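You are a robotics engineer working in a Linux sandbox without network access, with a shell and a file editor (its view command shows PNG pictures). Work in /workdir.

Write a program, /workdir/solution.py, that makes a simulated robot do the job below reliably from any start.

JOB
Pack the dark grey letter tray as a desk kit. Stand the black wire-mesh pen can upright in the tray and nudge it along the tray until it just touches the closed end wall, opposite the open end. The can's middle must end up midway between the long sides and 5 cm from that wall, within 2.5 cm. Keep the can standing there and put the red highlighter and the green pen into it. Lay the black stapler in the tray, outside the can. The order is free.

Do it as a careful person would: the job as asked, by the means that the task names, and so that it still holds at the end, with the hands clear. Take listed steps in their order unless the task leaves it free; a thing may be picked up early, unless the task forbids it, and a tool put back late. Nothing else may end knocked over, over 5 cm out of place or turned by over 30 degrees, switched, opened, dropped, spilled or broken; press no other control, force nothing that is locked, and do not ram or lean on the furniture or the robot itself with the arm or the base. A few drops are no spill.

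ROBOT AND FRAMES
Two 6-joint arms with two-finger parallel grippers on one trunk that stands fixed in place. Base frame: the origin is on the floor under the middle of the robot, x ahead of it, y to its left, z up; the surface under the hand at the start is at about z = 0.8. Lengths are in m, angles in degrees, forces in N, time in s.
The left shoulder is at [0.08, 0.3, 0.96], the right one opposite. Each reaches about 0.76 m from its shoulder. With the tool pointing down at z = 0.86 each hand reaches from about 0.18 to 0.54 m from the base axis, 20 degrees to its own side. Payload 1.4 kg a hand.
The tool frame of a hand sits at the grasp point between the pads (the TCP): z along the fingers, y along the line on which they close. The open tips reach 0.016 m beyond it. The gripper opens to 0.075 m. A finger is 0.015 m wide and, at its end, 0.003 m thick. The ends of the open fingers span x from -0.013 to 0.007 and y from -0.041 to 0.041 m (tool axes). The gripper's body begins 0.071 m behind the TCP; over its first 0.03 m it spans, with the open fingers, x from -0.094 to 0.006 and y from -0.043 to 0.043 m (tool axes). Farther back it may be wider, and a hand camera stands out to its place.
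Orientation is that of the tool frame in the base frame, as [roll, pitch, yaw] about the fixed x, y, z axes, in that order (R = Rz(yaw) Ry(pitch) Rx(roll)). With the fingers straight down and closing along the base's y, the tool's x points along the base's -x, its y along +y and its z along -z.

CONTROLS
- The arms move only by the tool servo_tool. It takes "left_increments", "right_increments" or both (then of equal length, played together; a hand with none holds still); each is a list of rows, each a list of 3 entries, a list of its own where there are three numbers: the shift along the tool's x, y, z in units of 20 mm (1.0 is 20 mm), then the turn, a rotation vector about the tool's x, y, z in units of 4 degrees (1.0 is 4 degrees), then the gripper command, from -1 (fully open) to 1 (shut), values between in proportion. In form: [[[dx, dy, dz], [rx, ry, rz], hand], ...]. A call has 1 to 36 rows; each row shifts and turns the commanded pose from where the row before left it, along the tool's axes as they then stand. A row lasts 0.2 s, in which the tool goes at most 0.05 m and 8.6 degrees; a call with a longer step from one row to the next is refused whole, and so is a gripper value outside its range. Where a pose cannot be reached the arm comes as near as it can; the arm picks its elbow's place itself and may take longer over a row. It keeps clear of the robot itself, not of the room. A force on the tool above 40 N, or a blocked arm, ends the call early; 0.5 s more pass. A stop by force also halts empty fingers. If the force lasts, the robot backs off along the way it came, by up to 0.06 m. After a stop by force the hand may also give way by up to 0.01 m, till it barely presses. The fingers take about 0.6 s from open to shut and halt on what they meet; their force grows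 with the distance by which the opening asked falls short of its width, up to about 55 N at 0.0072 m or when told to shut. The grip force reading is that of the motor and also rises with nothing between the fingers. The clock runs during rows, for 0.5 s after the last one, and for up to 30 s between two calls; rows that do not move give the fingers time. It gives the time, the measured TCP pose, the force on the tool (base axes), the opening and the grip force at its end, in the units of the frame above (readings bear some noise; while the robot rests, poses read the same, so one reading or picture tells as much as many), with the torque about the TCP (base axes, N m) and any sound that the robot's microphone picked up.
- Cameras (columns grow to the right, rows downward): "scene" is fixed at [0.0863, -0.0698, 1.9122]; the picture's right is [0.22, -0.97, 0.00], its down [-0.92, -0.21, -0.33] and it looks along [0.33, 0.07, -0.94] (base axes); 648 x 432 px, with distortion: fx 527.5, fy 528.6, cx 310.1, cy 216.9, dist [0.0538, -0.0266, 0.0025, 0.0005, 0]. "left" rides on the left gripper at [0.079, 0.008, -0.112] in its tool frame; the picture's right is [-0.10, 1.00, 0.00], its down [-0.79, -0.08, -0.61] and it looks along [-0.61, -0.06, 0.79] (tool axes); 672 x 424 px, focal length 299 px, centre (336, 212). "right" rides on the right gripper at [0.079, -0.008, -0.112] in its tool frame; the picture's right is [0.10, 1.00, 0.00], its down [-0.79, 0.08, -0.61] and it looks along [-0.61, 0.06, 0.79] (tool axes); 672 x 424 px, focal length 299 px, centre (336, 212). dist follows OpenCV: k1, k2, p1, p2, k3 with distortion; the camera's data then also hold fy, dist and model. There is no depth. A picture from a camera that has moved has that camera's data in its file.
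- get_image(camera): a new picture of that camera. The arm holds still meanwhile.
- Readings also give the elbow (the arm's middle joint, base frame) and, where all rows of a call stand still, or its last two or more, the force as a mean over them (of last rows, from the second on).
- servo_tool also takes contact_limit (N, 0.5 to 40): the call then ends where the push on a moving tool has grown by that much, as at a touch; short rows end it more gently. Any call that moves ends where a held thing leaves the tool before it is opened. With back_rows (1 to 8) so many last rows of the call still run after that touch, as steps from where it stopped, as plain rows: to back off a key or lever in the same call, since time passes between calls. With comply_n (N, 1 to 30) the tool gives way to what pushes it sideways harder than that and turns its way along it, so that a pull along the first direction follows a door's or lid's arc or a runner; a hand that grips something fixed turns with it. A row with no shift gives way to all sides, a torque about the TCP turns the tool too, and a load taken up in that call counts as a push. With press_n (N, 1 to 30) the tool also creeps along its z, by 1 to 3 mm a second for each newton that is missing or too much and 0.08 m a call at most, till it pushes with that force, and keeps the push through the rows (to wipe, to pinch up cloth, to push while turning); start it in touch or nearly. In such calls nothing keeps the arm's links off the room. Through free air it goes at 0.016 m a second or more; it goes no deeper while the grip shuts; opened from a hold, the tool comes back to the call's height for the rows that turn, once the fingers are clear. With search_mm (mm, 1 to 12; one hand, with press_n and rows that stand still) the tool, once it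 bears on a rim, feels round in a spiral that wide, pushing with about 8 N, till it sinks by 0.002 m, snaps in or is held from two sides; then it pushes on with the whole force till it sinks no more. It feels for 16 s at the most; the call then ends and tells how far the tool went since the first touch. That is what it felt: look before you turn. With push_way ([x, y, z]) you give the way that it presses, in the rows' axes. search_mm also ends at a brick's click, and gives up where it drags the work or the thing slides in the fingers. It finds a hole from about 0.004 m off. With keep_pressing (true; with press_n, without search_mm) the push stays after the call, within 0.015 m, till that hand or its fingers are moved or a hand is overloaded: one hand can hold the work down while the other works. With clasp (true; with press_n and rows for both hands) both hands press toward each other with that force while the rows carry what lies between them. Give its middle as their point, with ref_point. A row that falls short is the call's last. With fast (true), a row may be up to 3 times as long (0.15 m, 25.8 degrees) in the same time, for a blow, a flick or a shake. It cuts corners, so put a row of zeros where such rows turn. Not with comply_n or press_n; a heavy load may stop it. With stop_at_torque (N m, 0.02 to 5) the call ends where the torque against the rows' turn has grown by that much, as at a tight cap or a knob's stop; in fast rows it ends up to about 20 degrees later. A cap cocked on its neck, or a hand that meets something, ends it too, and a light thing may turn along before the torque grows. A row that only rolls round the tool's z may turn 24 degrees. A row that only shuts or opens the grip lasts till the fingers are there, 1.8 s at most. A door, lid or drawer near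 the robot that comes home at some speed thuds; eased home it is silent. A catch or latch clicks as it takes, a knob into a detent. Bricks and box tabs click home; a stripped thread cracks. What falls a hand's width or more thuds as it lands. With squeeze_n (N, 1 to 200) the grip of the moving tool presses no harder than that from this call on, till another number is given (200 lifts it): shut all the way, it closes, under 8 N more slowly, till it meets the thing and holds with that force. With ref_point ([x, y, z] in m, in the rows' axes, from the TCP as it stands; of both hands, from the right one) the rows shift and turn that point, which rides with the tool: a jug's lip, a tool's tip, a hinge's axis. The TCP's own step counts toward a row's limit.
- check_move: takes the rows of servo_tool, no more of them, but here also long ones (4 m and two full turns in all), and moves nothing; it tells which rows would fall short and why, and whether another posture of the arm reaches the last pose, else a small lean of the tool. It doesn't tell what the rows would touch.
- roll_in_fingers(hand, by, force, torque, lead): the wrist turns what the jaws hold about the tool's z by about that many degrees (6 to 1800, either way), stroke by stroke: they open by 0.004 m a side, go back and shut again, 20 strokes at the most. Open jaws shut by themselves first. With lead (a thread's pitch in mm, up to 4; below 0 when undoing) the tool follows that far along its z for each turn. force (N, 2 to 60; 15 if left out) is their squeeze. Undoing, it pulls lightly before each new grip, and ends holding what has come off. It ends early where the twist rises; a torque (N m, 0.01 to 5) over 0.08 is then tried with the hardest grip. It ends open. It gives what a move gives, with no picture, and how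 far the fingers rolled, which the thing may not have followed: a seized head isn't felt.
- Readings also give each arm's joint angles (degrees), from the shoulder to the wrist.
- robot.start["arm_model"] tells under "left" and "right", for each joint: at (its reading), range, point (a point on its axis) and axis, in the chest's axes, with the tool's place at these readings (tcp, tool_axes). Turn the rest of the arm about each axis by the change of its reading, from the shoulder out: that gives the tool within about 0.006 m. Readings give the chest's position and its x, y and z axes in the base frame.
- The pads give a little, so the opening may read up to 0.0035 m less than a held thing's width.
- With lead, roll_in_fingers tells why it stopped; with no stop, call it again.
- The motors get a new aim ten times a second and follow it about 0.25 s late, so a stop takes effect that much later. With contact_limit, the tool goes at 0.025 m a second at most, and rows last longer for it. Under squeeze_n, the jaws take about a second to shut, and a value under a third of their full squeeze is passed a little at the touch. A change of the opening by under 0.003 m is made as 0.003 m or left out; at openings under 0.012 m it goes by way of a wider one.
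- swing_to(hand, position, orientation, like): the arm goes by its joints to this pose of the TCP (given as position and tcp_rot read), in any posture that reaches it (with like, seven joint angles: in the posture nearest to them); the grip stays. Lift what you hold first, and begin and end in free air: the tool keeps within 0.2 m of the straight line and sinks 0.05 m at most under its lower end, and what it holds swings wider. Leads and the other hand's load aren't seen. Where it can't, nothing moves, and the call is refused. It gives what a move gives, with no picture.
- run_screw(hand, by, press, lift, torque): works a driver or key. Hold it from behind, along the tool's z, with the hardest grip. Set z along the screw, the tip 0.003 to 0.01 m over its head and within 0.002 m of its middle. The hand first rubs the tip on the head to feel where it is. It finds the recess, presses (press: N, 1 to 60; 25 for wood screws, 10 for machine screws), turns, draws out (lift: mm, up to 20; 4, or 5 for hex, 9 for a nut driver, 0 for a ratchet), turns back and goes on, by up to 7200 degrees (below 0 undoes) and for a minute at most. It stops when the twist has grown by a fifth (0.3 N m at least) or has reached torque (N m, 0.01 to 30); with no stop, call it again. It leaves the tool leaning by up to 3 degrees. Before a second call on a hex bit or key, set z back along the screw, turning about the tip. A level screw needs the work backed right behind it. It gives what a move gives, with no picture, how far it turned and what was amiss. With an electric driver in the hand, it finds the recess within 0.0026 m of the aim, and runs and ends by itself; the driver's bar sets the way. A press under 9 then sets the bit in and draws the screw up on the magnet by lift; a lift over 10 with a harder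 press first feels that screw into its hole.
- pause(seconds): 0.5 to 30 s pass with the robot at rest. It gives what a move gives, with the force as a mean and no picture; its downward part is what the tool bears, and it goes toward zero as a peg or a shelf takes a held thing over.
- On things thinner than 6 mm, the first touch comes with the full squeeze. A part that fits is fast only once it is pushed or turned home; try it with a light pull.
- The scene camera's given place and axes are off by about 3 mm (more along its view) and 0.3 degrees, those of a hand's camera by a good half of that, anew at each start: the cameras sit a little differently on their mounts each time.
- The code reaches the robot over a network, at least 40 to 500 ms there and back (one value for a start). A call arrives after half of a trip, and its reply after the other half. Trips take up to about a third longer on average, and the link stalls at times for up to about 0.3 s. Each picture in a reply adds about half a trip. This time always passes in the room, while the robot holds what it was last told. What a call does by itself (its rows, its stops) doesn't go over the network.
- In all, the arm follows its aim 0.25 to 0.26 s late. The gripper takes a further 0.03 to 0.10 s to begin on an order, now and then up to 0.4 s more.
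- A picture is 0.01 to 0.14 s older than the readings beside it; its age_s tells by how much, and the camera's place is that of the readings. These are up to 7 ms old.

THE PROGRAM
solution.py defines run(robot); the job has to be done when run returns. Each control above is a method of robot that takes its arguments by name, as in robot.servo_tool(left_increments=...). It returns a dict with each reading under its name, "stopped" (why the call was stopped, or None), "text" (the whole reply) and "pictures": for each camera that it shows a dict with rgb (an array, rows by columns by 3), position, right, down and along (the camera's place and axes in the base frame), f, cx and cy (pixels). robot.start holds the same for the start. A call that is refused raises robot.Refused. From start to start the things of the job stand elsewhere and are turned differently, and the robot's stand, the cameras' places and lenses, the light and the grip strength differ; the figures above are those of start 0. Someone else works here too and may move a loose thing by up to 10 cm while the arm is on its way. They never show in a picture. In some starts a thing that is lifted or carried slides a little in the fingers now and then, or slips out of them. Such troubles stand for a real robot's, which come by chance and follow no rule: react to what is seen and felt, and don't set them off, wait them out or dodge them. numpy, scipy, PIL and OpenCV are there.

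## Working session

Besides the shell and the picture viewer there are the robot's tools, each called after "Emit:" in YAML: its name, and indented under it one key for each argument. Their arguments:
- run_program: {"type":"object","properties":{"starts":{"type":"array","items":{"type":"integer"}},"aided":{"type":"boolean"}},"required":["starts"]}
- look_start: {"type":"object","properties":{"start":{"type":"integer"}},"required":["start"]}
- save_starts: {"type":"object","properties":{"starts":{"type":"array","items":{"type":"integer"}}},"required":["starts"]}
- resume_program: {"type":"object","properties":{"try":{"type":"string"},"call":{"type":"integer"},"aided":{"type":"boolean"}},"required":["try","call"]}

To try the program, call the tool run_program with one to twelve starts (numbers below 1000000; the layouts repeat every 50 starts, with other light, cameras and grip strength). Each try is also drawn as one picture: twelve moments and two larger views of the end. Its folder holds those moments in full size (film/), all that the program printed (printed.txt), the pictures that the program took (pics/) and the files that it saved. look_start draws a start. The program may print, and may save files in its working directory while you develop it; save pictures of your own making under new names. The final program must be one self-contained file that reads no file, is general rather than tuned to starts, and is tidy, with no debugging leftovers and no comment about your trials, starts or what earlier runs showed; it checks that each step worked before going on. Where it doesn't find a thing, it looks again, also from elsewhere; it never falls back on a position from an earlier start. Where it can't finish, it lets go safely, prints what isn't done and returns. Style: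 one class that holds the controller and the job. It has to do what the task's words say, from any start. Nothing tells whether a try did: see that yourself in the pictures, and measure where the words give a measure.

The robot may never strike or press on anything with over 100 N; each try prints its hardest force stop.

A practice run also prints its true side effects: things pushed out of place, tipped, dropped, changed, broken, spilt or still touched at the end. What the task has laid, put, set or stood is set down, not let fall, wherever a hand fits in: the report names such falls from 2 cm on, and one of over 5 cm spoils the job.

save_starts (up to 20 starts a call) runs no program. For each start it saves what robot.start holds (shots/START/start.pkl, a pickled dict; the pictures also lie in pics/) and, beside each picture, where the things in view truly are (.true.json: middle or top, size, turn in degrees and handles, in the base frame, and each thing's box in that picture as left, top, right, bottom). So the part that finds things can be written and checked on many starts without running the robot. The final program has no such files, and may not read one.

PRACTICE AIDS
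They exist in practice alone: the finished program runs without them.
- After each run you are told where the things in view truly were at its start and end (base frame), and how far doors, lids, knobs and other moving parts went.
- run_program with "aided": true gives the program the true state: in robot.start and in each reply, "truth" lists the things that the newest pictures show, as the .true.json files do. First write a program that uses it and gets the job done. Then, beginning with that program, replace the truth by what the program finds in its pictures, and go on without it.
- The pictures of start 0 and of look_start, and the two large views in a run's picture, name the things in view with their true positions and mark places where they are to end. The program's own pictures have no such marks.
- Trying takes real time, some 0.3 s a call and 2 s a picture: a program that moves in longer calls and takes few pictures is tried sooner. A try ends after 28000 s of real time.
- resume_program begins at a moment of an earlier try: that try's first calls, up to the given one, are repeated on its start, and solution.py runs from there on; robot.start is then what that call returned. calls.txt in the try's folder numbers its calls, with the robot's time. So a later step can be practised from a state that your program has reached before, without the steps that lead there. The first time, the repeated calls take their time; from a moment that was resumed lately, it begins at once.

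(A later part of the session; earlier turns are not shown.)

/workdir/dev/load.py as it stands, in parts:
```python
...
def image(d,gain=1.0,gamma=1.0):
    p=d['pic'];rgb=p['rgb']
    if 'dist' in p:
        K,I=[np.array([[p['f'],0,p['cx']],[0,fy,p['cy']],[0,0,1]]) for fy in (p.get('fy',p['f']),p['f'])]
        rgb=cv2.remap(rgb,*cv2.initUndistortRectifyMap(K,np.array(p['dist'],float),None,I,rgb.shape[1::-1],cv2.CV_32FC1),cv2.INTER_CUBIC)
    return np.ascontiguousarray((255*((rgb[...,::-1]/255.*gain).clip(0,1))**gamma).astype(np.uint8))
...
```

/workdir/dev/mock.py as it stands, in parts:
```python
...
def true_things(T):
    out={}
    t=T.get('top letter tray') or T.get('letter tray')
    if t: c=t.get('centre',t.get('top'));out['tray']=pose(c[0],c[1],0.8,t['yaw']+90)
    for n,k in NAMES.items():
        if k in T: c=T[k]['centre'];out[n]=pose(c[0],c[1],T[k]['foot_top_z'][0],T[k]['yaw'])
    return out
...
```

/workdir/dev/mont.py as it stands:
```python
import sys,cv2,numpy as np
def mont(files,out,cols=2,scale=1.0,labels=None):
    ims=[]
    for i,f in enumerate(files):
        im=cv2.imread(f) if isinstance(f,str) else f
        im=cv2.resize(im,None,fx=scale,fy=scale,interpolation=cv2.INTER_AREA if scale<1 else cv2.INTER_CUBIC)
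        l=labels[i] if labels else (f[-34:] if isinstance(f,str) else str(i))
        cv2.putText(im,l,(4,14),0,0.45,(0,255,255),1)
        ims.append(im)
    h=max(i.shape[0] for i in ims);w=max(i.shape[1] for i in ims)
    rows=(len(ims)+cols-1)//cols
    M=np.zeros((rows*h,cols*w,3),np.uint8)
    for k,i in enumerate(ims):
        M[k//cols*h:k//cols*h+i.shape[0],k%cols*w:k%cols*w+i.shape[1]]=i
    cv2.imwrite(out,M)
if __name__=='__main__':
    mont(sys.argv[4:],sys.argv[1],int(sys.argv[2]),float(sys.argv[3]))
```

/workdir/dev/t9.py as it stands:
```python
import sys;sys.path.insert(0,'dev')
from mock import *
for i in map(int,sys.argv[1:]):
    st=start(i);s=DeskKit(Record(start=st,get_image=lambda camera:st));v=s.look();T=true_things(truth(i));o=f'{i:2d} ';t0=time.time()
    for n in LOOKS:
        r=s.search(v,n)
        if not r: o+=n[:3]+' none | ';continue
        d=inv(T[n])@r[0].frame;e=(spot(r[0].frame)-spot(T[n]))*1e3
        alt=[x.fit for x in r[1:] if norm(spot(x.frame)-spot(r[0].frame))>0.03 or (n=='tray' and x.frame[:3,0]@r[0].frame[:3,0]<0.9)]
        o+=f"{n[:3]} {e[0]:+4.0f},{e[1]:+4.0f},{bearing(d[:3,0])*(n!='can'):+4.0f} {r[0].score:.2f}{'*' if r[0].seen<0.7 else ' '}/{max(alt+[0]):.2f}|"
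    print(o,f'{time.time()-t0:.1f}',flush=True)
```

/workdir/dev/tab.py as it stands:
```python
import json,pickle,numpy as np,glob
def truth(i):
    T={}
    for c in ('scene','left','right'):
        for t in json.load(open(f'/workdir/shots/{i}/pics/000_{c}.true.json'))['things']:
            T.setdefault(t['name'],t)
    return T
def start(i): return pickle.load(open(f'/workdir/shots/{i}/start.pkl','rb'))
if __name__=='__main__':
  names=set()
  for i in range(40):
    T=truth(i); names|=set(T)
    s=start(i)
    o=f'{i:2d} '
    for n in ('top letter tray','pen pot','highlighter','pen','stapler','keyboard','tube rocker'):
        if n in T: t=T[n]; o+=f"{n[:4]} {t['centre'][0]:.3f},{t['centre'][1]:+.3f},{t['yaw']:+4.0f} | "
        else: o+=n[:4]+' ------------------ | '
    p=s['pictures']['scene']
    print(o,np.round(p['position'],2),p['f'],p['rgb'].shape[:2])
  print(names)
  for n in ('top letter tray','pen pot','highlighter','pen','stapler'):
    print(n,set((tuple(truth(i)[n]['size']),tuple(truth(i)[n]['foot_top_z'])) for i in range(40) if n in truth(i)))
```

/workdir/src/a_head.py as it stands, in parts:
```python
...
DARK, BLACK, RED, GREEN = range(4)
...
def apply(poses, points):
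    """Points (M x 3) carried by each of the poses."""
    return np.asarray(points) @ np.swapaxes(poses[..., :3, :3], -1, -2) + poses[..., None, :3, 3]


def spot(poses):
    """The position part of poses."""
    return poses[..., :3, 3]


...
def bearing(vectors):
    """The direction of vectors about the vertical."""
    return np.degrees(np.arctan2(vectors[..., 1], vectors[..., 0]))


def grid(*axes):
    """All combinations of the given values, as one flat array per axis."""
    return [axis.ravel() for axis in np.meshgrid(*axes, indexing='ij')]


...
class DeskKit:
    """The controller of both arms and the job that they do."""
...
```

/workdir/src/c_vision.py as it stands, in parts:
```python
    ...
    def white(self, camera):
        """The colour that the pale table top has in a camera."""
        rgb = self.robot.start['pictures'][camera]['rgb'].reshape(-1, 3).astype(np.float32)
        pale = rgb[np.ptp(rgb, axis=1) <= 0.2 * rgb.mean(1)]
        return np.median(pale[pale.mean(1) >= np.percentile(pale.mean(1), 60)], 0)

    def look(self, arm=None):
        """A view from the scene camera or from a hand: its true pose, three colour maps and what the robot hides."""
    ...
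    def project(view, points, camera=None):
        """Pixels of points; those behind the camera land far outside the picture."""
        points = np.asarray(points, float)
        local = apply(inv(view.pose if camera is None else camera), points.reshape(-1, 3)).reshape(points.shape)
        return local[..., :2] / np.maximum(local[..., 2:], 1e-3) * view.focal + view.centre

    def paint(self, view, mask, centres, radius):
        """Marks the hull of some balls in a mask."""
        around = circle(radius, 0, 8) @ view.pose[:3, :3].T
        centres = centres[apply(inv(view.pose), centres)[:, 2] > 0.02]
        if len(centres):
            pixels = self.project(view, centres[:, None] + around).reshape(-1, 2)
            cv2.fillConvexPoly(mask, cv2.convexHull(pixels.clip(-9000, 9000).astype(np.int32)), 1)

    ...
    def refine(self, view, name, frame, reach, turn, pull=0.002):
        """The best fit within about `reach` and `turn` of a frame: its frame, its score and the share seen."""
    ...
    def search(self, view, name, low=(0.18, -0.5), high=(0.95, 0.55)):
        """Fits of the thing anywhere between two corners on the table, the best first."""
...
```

View /workdir/v/m.png

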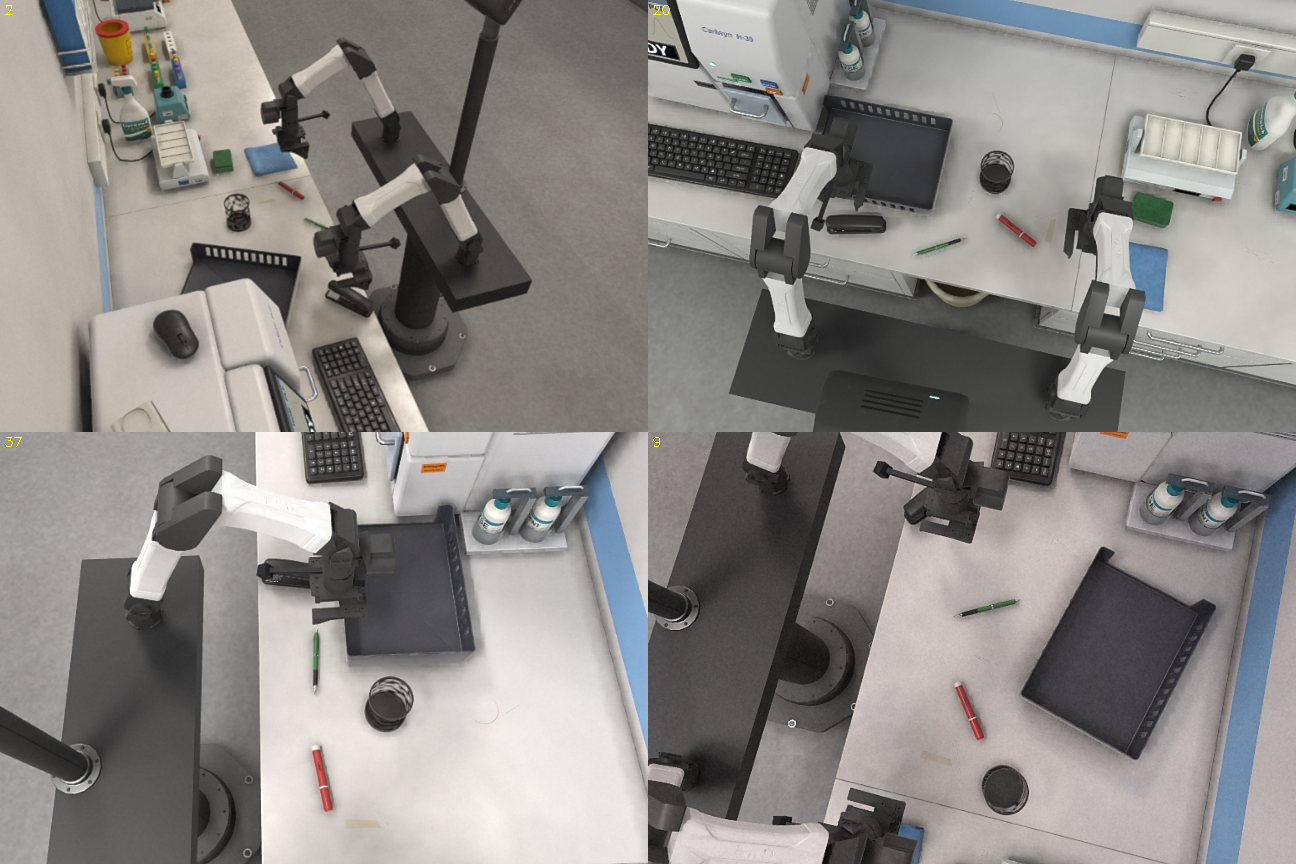

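```bash
cd /workdir && export OMP_NUM_THREADS=1 OPENBLAS_NUM_THREADS=1; (python3 dev/t9.py $(seq 0 19) > v/m1.txt &  python3 dev/t9.py $(seq 20 39) > v/m2.txt; wait); cat v/m1.txt v/m2.txt; cat > dev/t10.py <<'E'
import sys;sys.path.insert(0,'dev')
from mock import *
i=2;st=start(i);s=DeskKit(Record(start=st,get_image=lambda camera:st));v=s.look();T=true_things(truth(i))
for f in s.search(v,'tray'): print(((spot(f.frame)-spot(T['tray']))*1e3).round(),bearing((inv(T['tray'])@f.frame)[:3,0]).round(),f.score,f.seen)
print(s.refine(v,'tray',T['tray'],0.004,1))
E
python3 dev/t10.py
```

```text
 0 tra   -3,  -4,  +0 0.69 /0.47|can   -2,  -0,  +0 0.51 /0.20|sta   +0,  -2,  -1 0.88 /0.00|hig   -2,  -0,  -1 0.68 /0.38|pen   +1,  -0,  +0 0.74 /0.52| 0.7
 1 tra   -3,  -0,  -1 0.80 /0.65|can   -2,  -0,  -0 0.53 /0.23|sta   -4,  +2,  -0 0.78*/0.34|hig  -14,  -1,+179 0.59 /0.35|pen   -3,  +4,  +1 0.74 /0.53| 0.7
 2 tra -523,+158, +32 0.24 /0.22|can   +1,  -3,  -0 0.51 /0.25|sta  +44,+202,+140 0.65 /0.64|hig   -3,  +4,-180 0.59 /0.00|pen   -7,  +5,+179 0.45*/0.31| 1.0
 3 tra   -4,  -6,  -1 0.70 /0.50|can   -3,  -4,  +0 0.49 /0.25|sta   +0,  -2,-178 0.91*/0.39|hig   +3,  +4,+180 0.65 /0.00|pen   -3,  -2,  +0 0.73 /0.51| 1.0
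 4 tra   -2,  -3,  +0 0.67 /0.53|can   +1,  -0,  -0 0.52 /0.23|sta   +2,  -4,  +1 0.87*/0.41|hig   -8,  +1,-180 0.65 /0.38|pen   -1,  -3,  -0 0.75 /0.53| 1.0
 5 tra   +6,  +1,  +0 0.75 /0.60|can   +9,  +1,  +0 0.50 /0.22|sta   +6,  +0,-179 0.90*/0.37|hig   +6,  -0,  -0 0.63 /0.38|pen   +8,  +1,  +0 0.71 /0.51| 0.9
 6 tra   +0,  -1,  +0 0.73 /0.58|can   -1,  +1,  -0 0.44 /0.24|sta   -3,  +0,  -1 0.75 /0.47|hig  -11,  +0,-180 0.59 /0.35|pen   -1,  +1,  +1 0.72 /0.53| 0.8
 7 tra   -1,  -2,  +1 0.80 /0.66|can   -0,  -2,  +0 0.36 /0.16|sta -139,-308, -98 0.41 /0.39|hig   -3, -11,-180 0.63 /0.38|pen   +1,  -1,  +0 0.74 /0.57| 0.6
 8 tra   +2,  -5,  -0 0.57 /0.51|can   +0,  -1,  -0 0.42 /0.26|sta   -0,  -4,  -1 0.80 /0.53|hig   -2,  +7,-178 0.59 /0.34|pen   +1,  +0,  +1 0.64 /0.42| 0.8
 9 tra   +5,  +4,  +1 0.84 /0.70|can   +8,  +4,  -0 0.43 /0.23|sta +220,+163,-135 0.64*/0.40|hig  +12,  -4,+180 0.63 /0.36|pen   +8,  +1,  +0 0.74 /0.51| 0.7
10 tra   +5,  -3,  +0 0.74 /0.63|can   +4,  -2,  +0 0.47 /0.21|sta   +7,  -1,  +1 0.66 /0.34|hig   +4,  -1,  -1 0.59 /0.00|pen   +7,  -1,  -0 0.62 /0.44| 0.6
11 tra   -3,  -6,  +0 0.63 /0.52|can   -1,  -4,  -0 0.42 /0.23|sta   -0,  -5,  +0 0.72 /0.00|hig   +5,  -0,+180 0.66 /0.41|pen   -2,  -6,  -1 0.72 /0.50| 0.6
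12 tra   -4,  -8,  +0 0.79 /0.72|can   -3,  -6,  -0 0.41 /0.19|sta   -1,  -6,  +0 0.82 /0.51|hig   -1,  -7,  -1 0.60 /0.00|pen   -2,  -5,  -0 0.57 /0.35| 0.7
13 tra   -3,  -1,  +0 0.72 /0.58|can   -0,  -0,  +0 0.48 /0.20|sta   -1,  +0,  -1 0.87 /0.00|hig   +7,  -5,+180 0.64 /0.00|pen   +1,  -2,  -0 0.72 /0.51| 0.9
14 tra   -7,  +5,  -0 0.77 /0.49|can   -4,  +5,  +0 0.53 /0.25|sta -109,-432,+137 0.36 /0.35|hig   -6,  +5,  -0 0.66 /0.00|pen   -7,  +4,  +0 0.73 /0.51| 0.9
15 tra   -6,  +3,  -0 0.70 /0.57|can   -7,  +4,  +0 0.50 /0.21|sta   -3,  +5,  -1 0.86*/0.48|hig  -15,  +3,+180 0.64 /0.00|pen   -5,  +3,  -1 0.74 /0.51| 1.0
16 tra   -3,  -8,  -0 0.80 /0.62|can   -1,  -8,  +0 0.44 /0.25|sta   +0,  -9,  +0 0.78 /0.47|hig   -1, -11,  -3 0.65*/0.24|pen   +1,  -7,  -0 0.63 /0.42| 0.6
17 tra   +3,  -3,  +0 0.70 /0.60|can   +5,  -3,  -0 0.59 /0.17|sta   +2,  -1,  +1 0.89 /0.00|hig   +5, -12,-180 0.67 /0.00|pen   +2,  -3,  -1 0.80 /0.58| 0.7
18 tra   -5,  -0,  +0 0.78 /0.73|can   -3,  -0,  -0 0.51 /0.23|sta  -38,-148,+179 0.41 /0.40|hig   -2,  -4,  +1 0.59 /0.00|pen   -2,  +1,  +0 0.71 /0.50| 0.9
19 tra   +1,  +0,  +0 0.74 /0.58|can   +3,  +2,  +0 0.41 /0.20|sta   +2,  +1,  +1 0.72 /0.00|hig   +3,  -1,  +1 0.57 /0.00|pen   +2,  +3,  -0 0.61 /0.42| 0.6
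20 tra   -6,  +3,+180 0.73 /0.56|can   -3,  +1,  -0 0.45 /0.21|sta   -3,  +1,+178 0.89 /0.47|hig   -4,  +1,  -0 0.63 /0.00|pen   -3,  +2,  -0 0.66 /0.43| 0.9
21 tra   +4,  +2,  +0 0.62 /0.53|can   +4,  +2,  -0 0.49 /0.22|sta   +6,  +3,  -1 0.87 /0.62|hig   -3,  +1,+180 0.61 /0.00|pen   +6,  +4,  -0 0.66 /0.46| 0.9
22 tra   +3,  -0,  +1 0.79 /0.63|can   +4,  +0,  +0 0.49 /0.20|sta   +5,  -1,  -0 0.77*/0.34|hig  +12,  +7,-179 0.63 /0.38|pen   +4,  +0,  +0 0.67 /0.49| 1.0
23 tra   -6,  -1,  -0 0.67 /0.47|can   -3,  -1,  +0 0.44 /0.20|sta   -3,  -2,  -1 0.83 /0.00|hig   -4,  -1,  +0 0.61 /0.00|pen   -2,  -0,  -0 0.64 /0.44| 0.6
24 tra   +2,  +5,  -0 0.88 /0.69|can   +2,  +5,  -0 0.44 /0.21|sta   +1,  +6,+179 0.58 /0.38|hig   -0,  +5,  +1 0.65 /0.00|pen   +2,  +6,  -1 0.68 /0.53| 0.6
25 tra   +4,  +5,  -1 0.62 /0.50|can   +2,  +7,  -0 0.39 /0.22|sta  +25,  +6,-176 0.43 /0.37|hig   +4,  +0,+180 0.58 /0.34|pen   +5,  +8,  +0 0.74*/0.28| 0.8
26 tra   +0,  +2,  -0 0.76 /0.55|can   +2,  -2,  +0 0.48 /0.21|sta   +1,  +3,  -0 0.88 /0.00|hig   -1,  +0,  +1 0.63 /0.00|pen   -1,  +2,  -1 0.70 /0.47| 0.6
27 tra   -4,  -1,  +0 0.68 /0.49|can   -2,  -3,  -0 0.38 /0.25|sta   -4,  -1,-180 0.65*/0.44|hig   -2,  -2,  +0 0.61 /0.00|pen   -1,  -3,  +1 0.61*/0.38| 0.8
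28 tra   -5,  +0,  -0 0.67 /0.53|can   -4,  +0,  -0 0.51*/0.22|sta   -3,  +1,  -0 0.75 /0.36|hig   -7,  -7,-180 0.65 /0.00|pen   -2,  +1,  -1 0.66 /0.48| 0.5
29 tra   +5,  -2,  -0 0.76 /0.68|can   +3,  -2,  +0 0.38 /0.20|sta   +5,  -3,  -1 0.82 /0.00|hig   +5,  -1,  +0 0.61 /0.34|pen   +6,  -1,  -1 0.64 /0.44| 0.6
30 tra   +3,  +2,  +0 0.75 /0.64|can   +3,  +2,  -0 0.53 /0.21|sta   +5,  +3,+179 0.77*/0.38|hig   +7,  +1,  -0 0.61 /0.00|pen   +6,  +1,  -0 0.70 /0.50| 1.0
31 tra   -7,  -3,  +0 0.73 /0.55|can   -6,  -3,  -0 0.47 /0.23|sta   -5,  -2,  -0 0.85 /0.00|hig   -6,  -3,  -0 0.61 /0.00|pen   -5,  -2,  -0 0.65 /0.44| 0.6
32 tra   +2,  +3,  +1 0.77 /0.72|can   +2,  +3,  -0 0.39 /0.26|sta -146,-304, +56 0.55 /0.55|hig   +3,  +2,  -1 0.63 /0.37|pen   +3,  +3,  +1 0.75 /0.55| 0.8
33 tra   -3,  -4,  -0 0.78 /0.52|can   -1,  -6,  -0 0.46 /0.20|sta   -4,  -4,  +2 0.51 /0.33|hig   -2, -10,  -1 0.55 /0.31|pen   -8, -45,-179 0.31*/0.26| 0.8
34 tra   -8,  -5,  +0 0.74 /0.65|can   -8,  -2,  -0 0.47 /0.24|sta   -9,  -3,  +1 0.79 /0.54|hig  -10,  +3,+178 0.66*/0.28|pen  -10,  -4,  -2 0.75 /0.53| 0.6
35 tra   +6,  -6,  +0 0.57 /0.48|can   +5,  -5,  -0 0.38 /0.20|sta   +6,  -3,  +1 0.53 /0.35|hig  +12,  +1,-180 0.60 /0.34|pen   +6,  -6,  +0 0.62 /0.44| 0.8
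36 tra   -1,  -0,  +0 0.75 /0.60|can   -1,  -0,  -0 0.49 /0.22|sta +102,+131, +82 0.49 /0.37|hig   +6,  -5,+179 0.63 /0.00|pen   -0,  +4,  -0 0.66 /0.44| 0.9
37 tra   -0,  -0,  -3 0.44 /0.27|can   -4,  +5,  +0 0.52 /0.23|sta +187, +20, +95 0.38*/0.25|hig   -4,  +3,  -0 0.64 /0.37|pen   -2,  +7,  -0 0.72 /0.51| 0.6
38 tra   +0,  +3,  +0 0.75 /0.55|can   +1,  +4,  +0 0.49 /0.21|sta  +99,+137,-175 0.50 /0.32|hig   +4,  +2,  -0 0.61 /0.00|pen   +1,  +2,  -0 0.74 /0.52| 1.0
39 tra   -1,  -2,  -0 0.61 /0.55|can   -0,  +0,  +0 0.45 /0.24|sta   +2,  -1,  -2 0.69 /0.38|hig   +0,  +2,  -0 0.62 /0.36|pen   +2,  -3,  -0 0.60*/0.31| 0.9
[-523.  158.    0.] 32.0 0.2413509702140635 0.7333333333333333
[-452.  169.    0.] 124.0 0.22284651575610043 0.7111111111111111
[-490.  182.    0.] 65.0 0.21869898919875805 0.8666666666666667
[-462.  239.    0.] 126.0 0.15454831197857857 0.8888888888888888
[-476.  213.   -0.] -128.0 0.15225553796058747 0.9111111111111111
namespace(frame=array([[-0.893, -0.45 ,  0.   ,  0.746],
       [ 0.45 , -0.893,  0.   ,  0.195],
       [ 0.   ,  0.   ,  1.   ,  0.8  ],
       [ 0.   ,  0.   ,  0.   ,  1.   ]]), score=np.float64(0.5242660641670227), fit=np.float32(0.52426606), seen=np.float64(1.0), sure=np.True_)
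```

```bash
cd /workdir && export OMP_NUM_THREADS=1 OPENBLAS_NUM_THREADS=1; cat > dev/t11.py <<'E'
import sys;sys.path.insert(0,'dev')
from mock import *
from mont import mont
ims=[];lab=[]
for i in map(int,sys.argv[1:]):
    st=start(i);s=DeskKit(Record(start=st,get_image=lambda camera:st));v=s.look();T=true_things(truth(i))
    if 'stapler' not in T: continue
    c=s.project(v,spot(T['stapler'])[None])[0].astype(int);x0,y0=max(c[0]-60,0),max(c[1]-60,0)
    rgb=st['pictures']['scene']['rgb'][y0:y0+120,x0:x0+120,::-1]
    rgb=(255*(rgb/255.)**0.6).astype(np.uint8)
    m=[cv2.cvtColor((v.maps[k][y0:y0+120,x0:x0+120]*255).clip(0,255).astype(np.uint8),cv2.COLOR_GRAY2BGR) for k in (DARK,BLACK)]
    ims.append(np.hstack([rgb]+m));f=s.refine(v,'stapler',T['stapler'],0.004,2);lab.append(f'{i} {f.score:.2f} {f.seen:.2f}')
mont(ims,'v/m.png',2,1.8,lab)
E
python3 dev/t11.py 24 33 35 25 10 39 7 14 18 32 36 38
```

```text
(no output)
```

View /workdir/v/m.png

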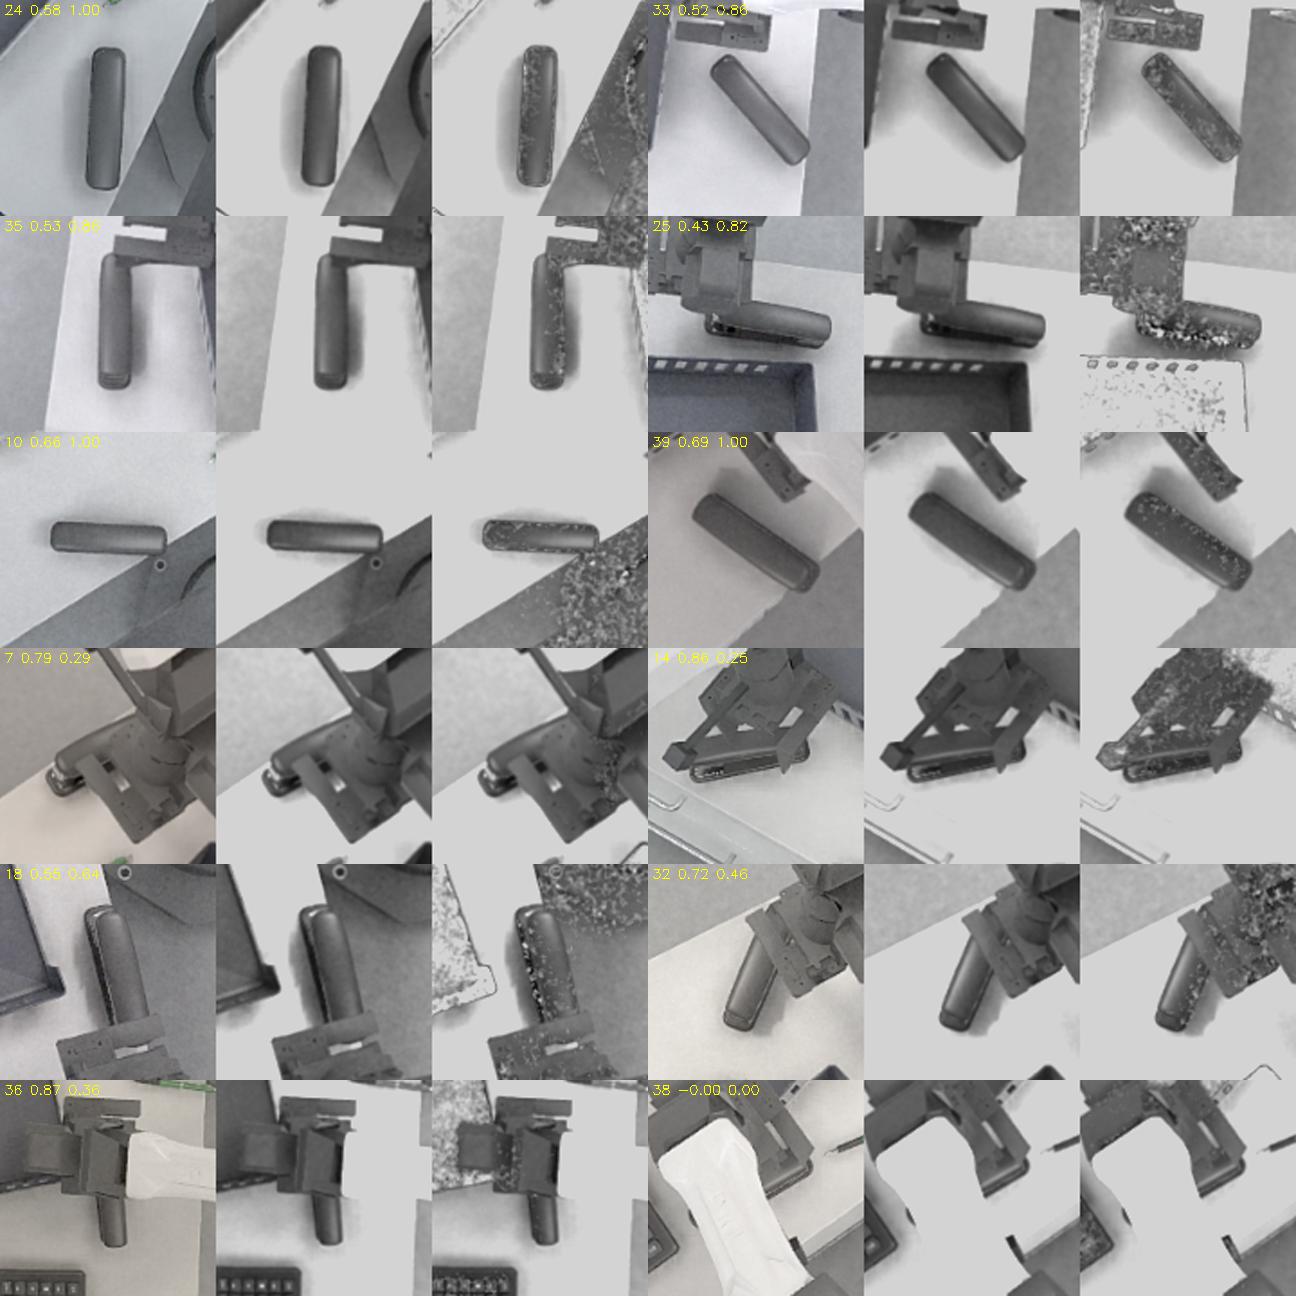

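```bash
cd /workdir && export OMP_NUM_THREADS=1 OPENBLAS_NUM_THREADS=1; cat > dev/t12.py <<'E'
import sys;sys.path.insert(0,'dev')
from mock import *
from load import image
for i in range(40):
    st=start(i);s=DeskKit(Record(start=st,get_image=lambda camera:st));T=true_things(truth(i));o=f'{i:2d} '
    for arm in (None,s.arms[0]):
        cam=arm.name if arm else 'scene'
        v=s.look(arm);rgb=image({'pic':st['pictures'][cam]})[...,::-1].astype(np.float32)
        rgb=cv2.GaussianBlur(rgb,(0,0),1.2)/s.white(cam);r,g,b=np.moveaxis(rgb+0.03,2,0);tint=2*b/(r+g)-1
        o+=f' | {cam} w{s.white(cam).mean():.0f}'
        for n in('tray','stapler'):
            if n not in T: continue
            m=np.zeros_like(v.hidden)
            pts=np.stack(grid([-1,1],[-1,1],[0,1]),-1)*([0.15,0.1,0.04] if n=='tray' else [0.06,0.01,0.04])
            s.paint(v,m,apply(T[n],pts),0)
            k=(m>0)&(v.hidden==0)&(rgb.mean(2)<0.55)
            o+=f' {n[:3]} '+(f'{np.median(tint[k]):+.3f}±{tint[k].std():.3f} L{np.median(rgb.mean(2)[k]):.2f}' if k.sum()>50 else '-'*18)
    print(o)
E
python3 dev/t12.py
```

```text
 0  | scene w149 tra +0.087±0.018 L0.33 sta -0.017±0.015 L0.29 | left w146 tra +0.116±0.032 L0.33 sta +0.009±0.017 L0.28
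 1  | scene w180 tra +0.103±0.011 L0.35 sta -0.001±0.006 L0.28 | left w185 tra +0.089±0.035 L0.38 sta -0.015±0.013 L0.28
 2  | scene w178 tra +0.077±0.021 L0.31 sta -0.038±0.015 L0.22 | left w164 tra ------------------ sta -0.017±0.017 L0.26
 3  | scene w174 tra +0.107±0.018 L0.34 sta +0.004±0.012 L0.23 | left w174 tra +0.106±0.014 L0.33 sta +0.009±0.008 L0.27
 4  | scene w182 tra +0.095±0.011 L0.37 sta -0.009±0.006 L0.33 | left w180 tra +0.122±0.051 L0.38 sta -0.008±0.017 L0.28
 5  | scene w173 tra +0.100±0.014 L0.35 sta -0.005±0.007 L0.32 | left w171 tra +0.104±0.028 L0.32 sta -0.006±0.015 L0.29
 6  | scene w148 tra +0.112±0.014 L0.34 sta -0.003±0.008 L0.31 | left w145 tra +0.110±0.049 L0.33 sta +0.001±0.019 L0.26
 7  | scene w155 tra +0.087±0.013 L0.37 sta ------------------ | left w172 tra +0.102±0.042 L0.32 sta -0.001±0.011 L0.30
 8  | scene w154 tra +0.106±0.014 L0.34 sta -0.003±0.013 L0.28 | left w140 tra +0.101±0.034 L0.38 sta -0.008±0.009 L0.33
 9  | scene w179 tra +0.095±0.014 L0.37 sta -0.010±0.013 L0.34 | left w181 tra +0.103±0.027 L0.31 sta +0.004±0.013 L0.28
10  | scene w189 tra +0.098±0.013 L0.35 sta +0.002±0.009 L0.34 | left w150 tra +0.093±0.040 L0.39 sta -0.010±0.015 L0.39
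11  | scene w174 tra +0.106±0.012 L0.33 sta +0.002±0.006 L0.33 | left w172 tra +0.119±0.044 L0.24 sta +0.006±0.008 L0.34
12  | scene w177 tra +0.100±0.011 L0.34 sta +0.002±0.004 L0.33 | left w171 tra +0.097±0.033 L0.40 sta -0.017±0.012 L0.24
13  | scene w169 tra +0.105±0.015 L0.34 sta +0.001±0.012 L0.33 | left w187 tra +0.104±0.054 L0.35 sta -0.002±0.015 L0.29
14  | scene w185 tra +0.099±0.021 L0.35 sta -0.014±0.012 L0.23 | left w169 tra +0.099±0.020 L0.27 sta -0.004±0.016 L0.27
15  | scene w158 tra +0.092±0.012 L0.35 sta -0.007±0.006 L0.27 | left w169 tra +0.072±0.028 L0.38 sta +0.010±0.011 L0.25
16  | scene w182 tra +0.102±0.010 L0.34 sta +0.002±0.008 L0.32 | left w172 tra +0.108±0.024 L0.35 sta ------------------
17  | scene w205 tra +0.076±0.012 L0.35 sta -0.027±0.011 L0.30 | left w183 tra +0.096±0.043 L0.33 sta -0.014±0.009 L0.29
18  | scene w177 tra +0.097±0.016 L0.35 sta +0.000±0.014 L0.28 | left w146 tra +0.095±0.041 L0.38 sta -0.014±0.015 L0.37
19  | scene w168 tra +0.107±0.011 L0.33 sta +0.008±0.007 L0.28 | left w158 tra +0.093±0.045 L0.38 sta -0.000±0.011 L0.31
20  | scene w184 tra +0.090±0.020 L0.33 sta -0.012±0.006 L0.28 | left w145 tra +0.102±0.026 L0.34 sta -0.001±0.010 L0.31
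21  | scene w172 tra +0.089±0.014 L0.36 sta -0.010±0.011 L0.34 | left w180 tra +0.075±0.030 L0.41 sta -0.001±0.018 L0.31
22  | scene w193 tra +0.115±0.015 L0.37 sta +0.009±0.006 L0.33 | left w207 tra +0.105±0.055 L0.32 sta +0.007±0.012 L0.31
23  | scene w200 tra +0.093±0.013 L0.36 sta -0.008±0.007 L0.30 | left w222 tra +0.095±0.024 L0.39 sta -0.006±0.005 L0.37
24  | scene w169 tra +0.108±0.011 L0.34 sta +0.005±0.006 L0.33 | left w174 tra +0.113±0.035 L0.40 sta ------------------
25  | scene w192 tra +0.112±0.014 L0.35 sta +0.016±0.015 L0.27 | left w164 tra +0.131±0.021 L0.32 sta +0.018±0.012 L0.27
26  | scene w193 tra +0.084±0.010 L0.36 sta -0.018±0.008 L0.33 | left w153 tra +0.098±0.033 L0.39 sta +0.008±0.011 L0.36
27  | scene w186 tra +0.089±0.016 L0.35 sta -0.013±0.011 L0.27 | left w189 tra +0.087±0.040 L0.29 sta +0.000±0.011 L0.27
28  | scene w208 tra +0.103±0.011 L0.36 sta +0.004±0.006 L0.29 | left w203 tra +0.107±0.025 L0.35 sta ------------------
29  | scene w175 tra +0.102±0.012 L0.34 sta +0.000±0.006 L0.37 | left w188 tra +0.121±0.040 L0.31 sta +0.001±0.016 L0.33
30  | scene w147 tra +0.098±0.015 L0.33 sta -0.001±0.009 L0.33 | left w164 tra +0.104±0.046 L0.33 sta +0.005±0.010 L0.33
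31  | scene w200 tra +0.094±0.012 L0.34 sta -0.005±0.005 L0.31 | left w185 tra +0.114±0.038 L0.37 sta +0.013±0.005 L0.34
32  | scene w198 tra +0.109±0.015 L0.36 sta -0.006±0.008 L0.35 | left w224 tra +0.081±0.042 L0.38 sta +0.003±0.011 L0.31
33  | scene w228 tra +0.098±0.020 L0.37 sta +0.013±0.010 L0.31 | left w199 tra +0.102±0.011 L0.29 sta +0.006±0.017 L0.23
34  | scene w133 tra +0.100±0.016 L0.34 sta -0.014±0.013 L0.35 | left w133 tra +0.103±0.037 L0.37 sta -0.013±0.025 L0.31
35  | scene w199 tra +0.104±0.015 L0.37 sta +0.006±0.006 L0.39 | left w156 tra +0.104±0.050 L0.31 sta +0.009±0.011 L0.31
36  | scene w160 tra +0.081±0.021 L0.33 sta -0.012±0.010 L0.31 | left w156 tra +0.094±0.018 L0.30 sta -0.006±0.021 L0.25
37  | scene w220 tra +0.095±0.025 L0.35 sta ------------------ | left w161 tra +0.087±0.034 L0.31 sta -0.010±0.018 L0.23
38  | scene w197 tra +0.093±0.013 L0.37 sta ------------------ | left w171 tra +0.090±0.039 L0.32 sta -0.016±0.017 L0.29
39  | scene w143 tra +0.099±0.023 L0.35 sta -0.009±0.009 L0.27 | left w186 tra +0.109±0.035 L0.31 sta +0.003±0.014 L0.27
```

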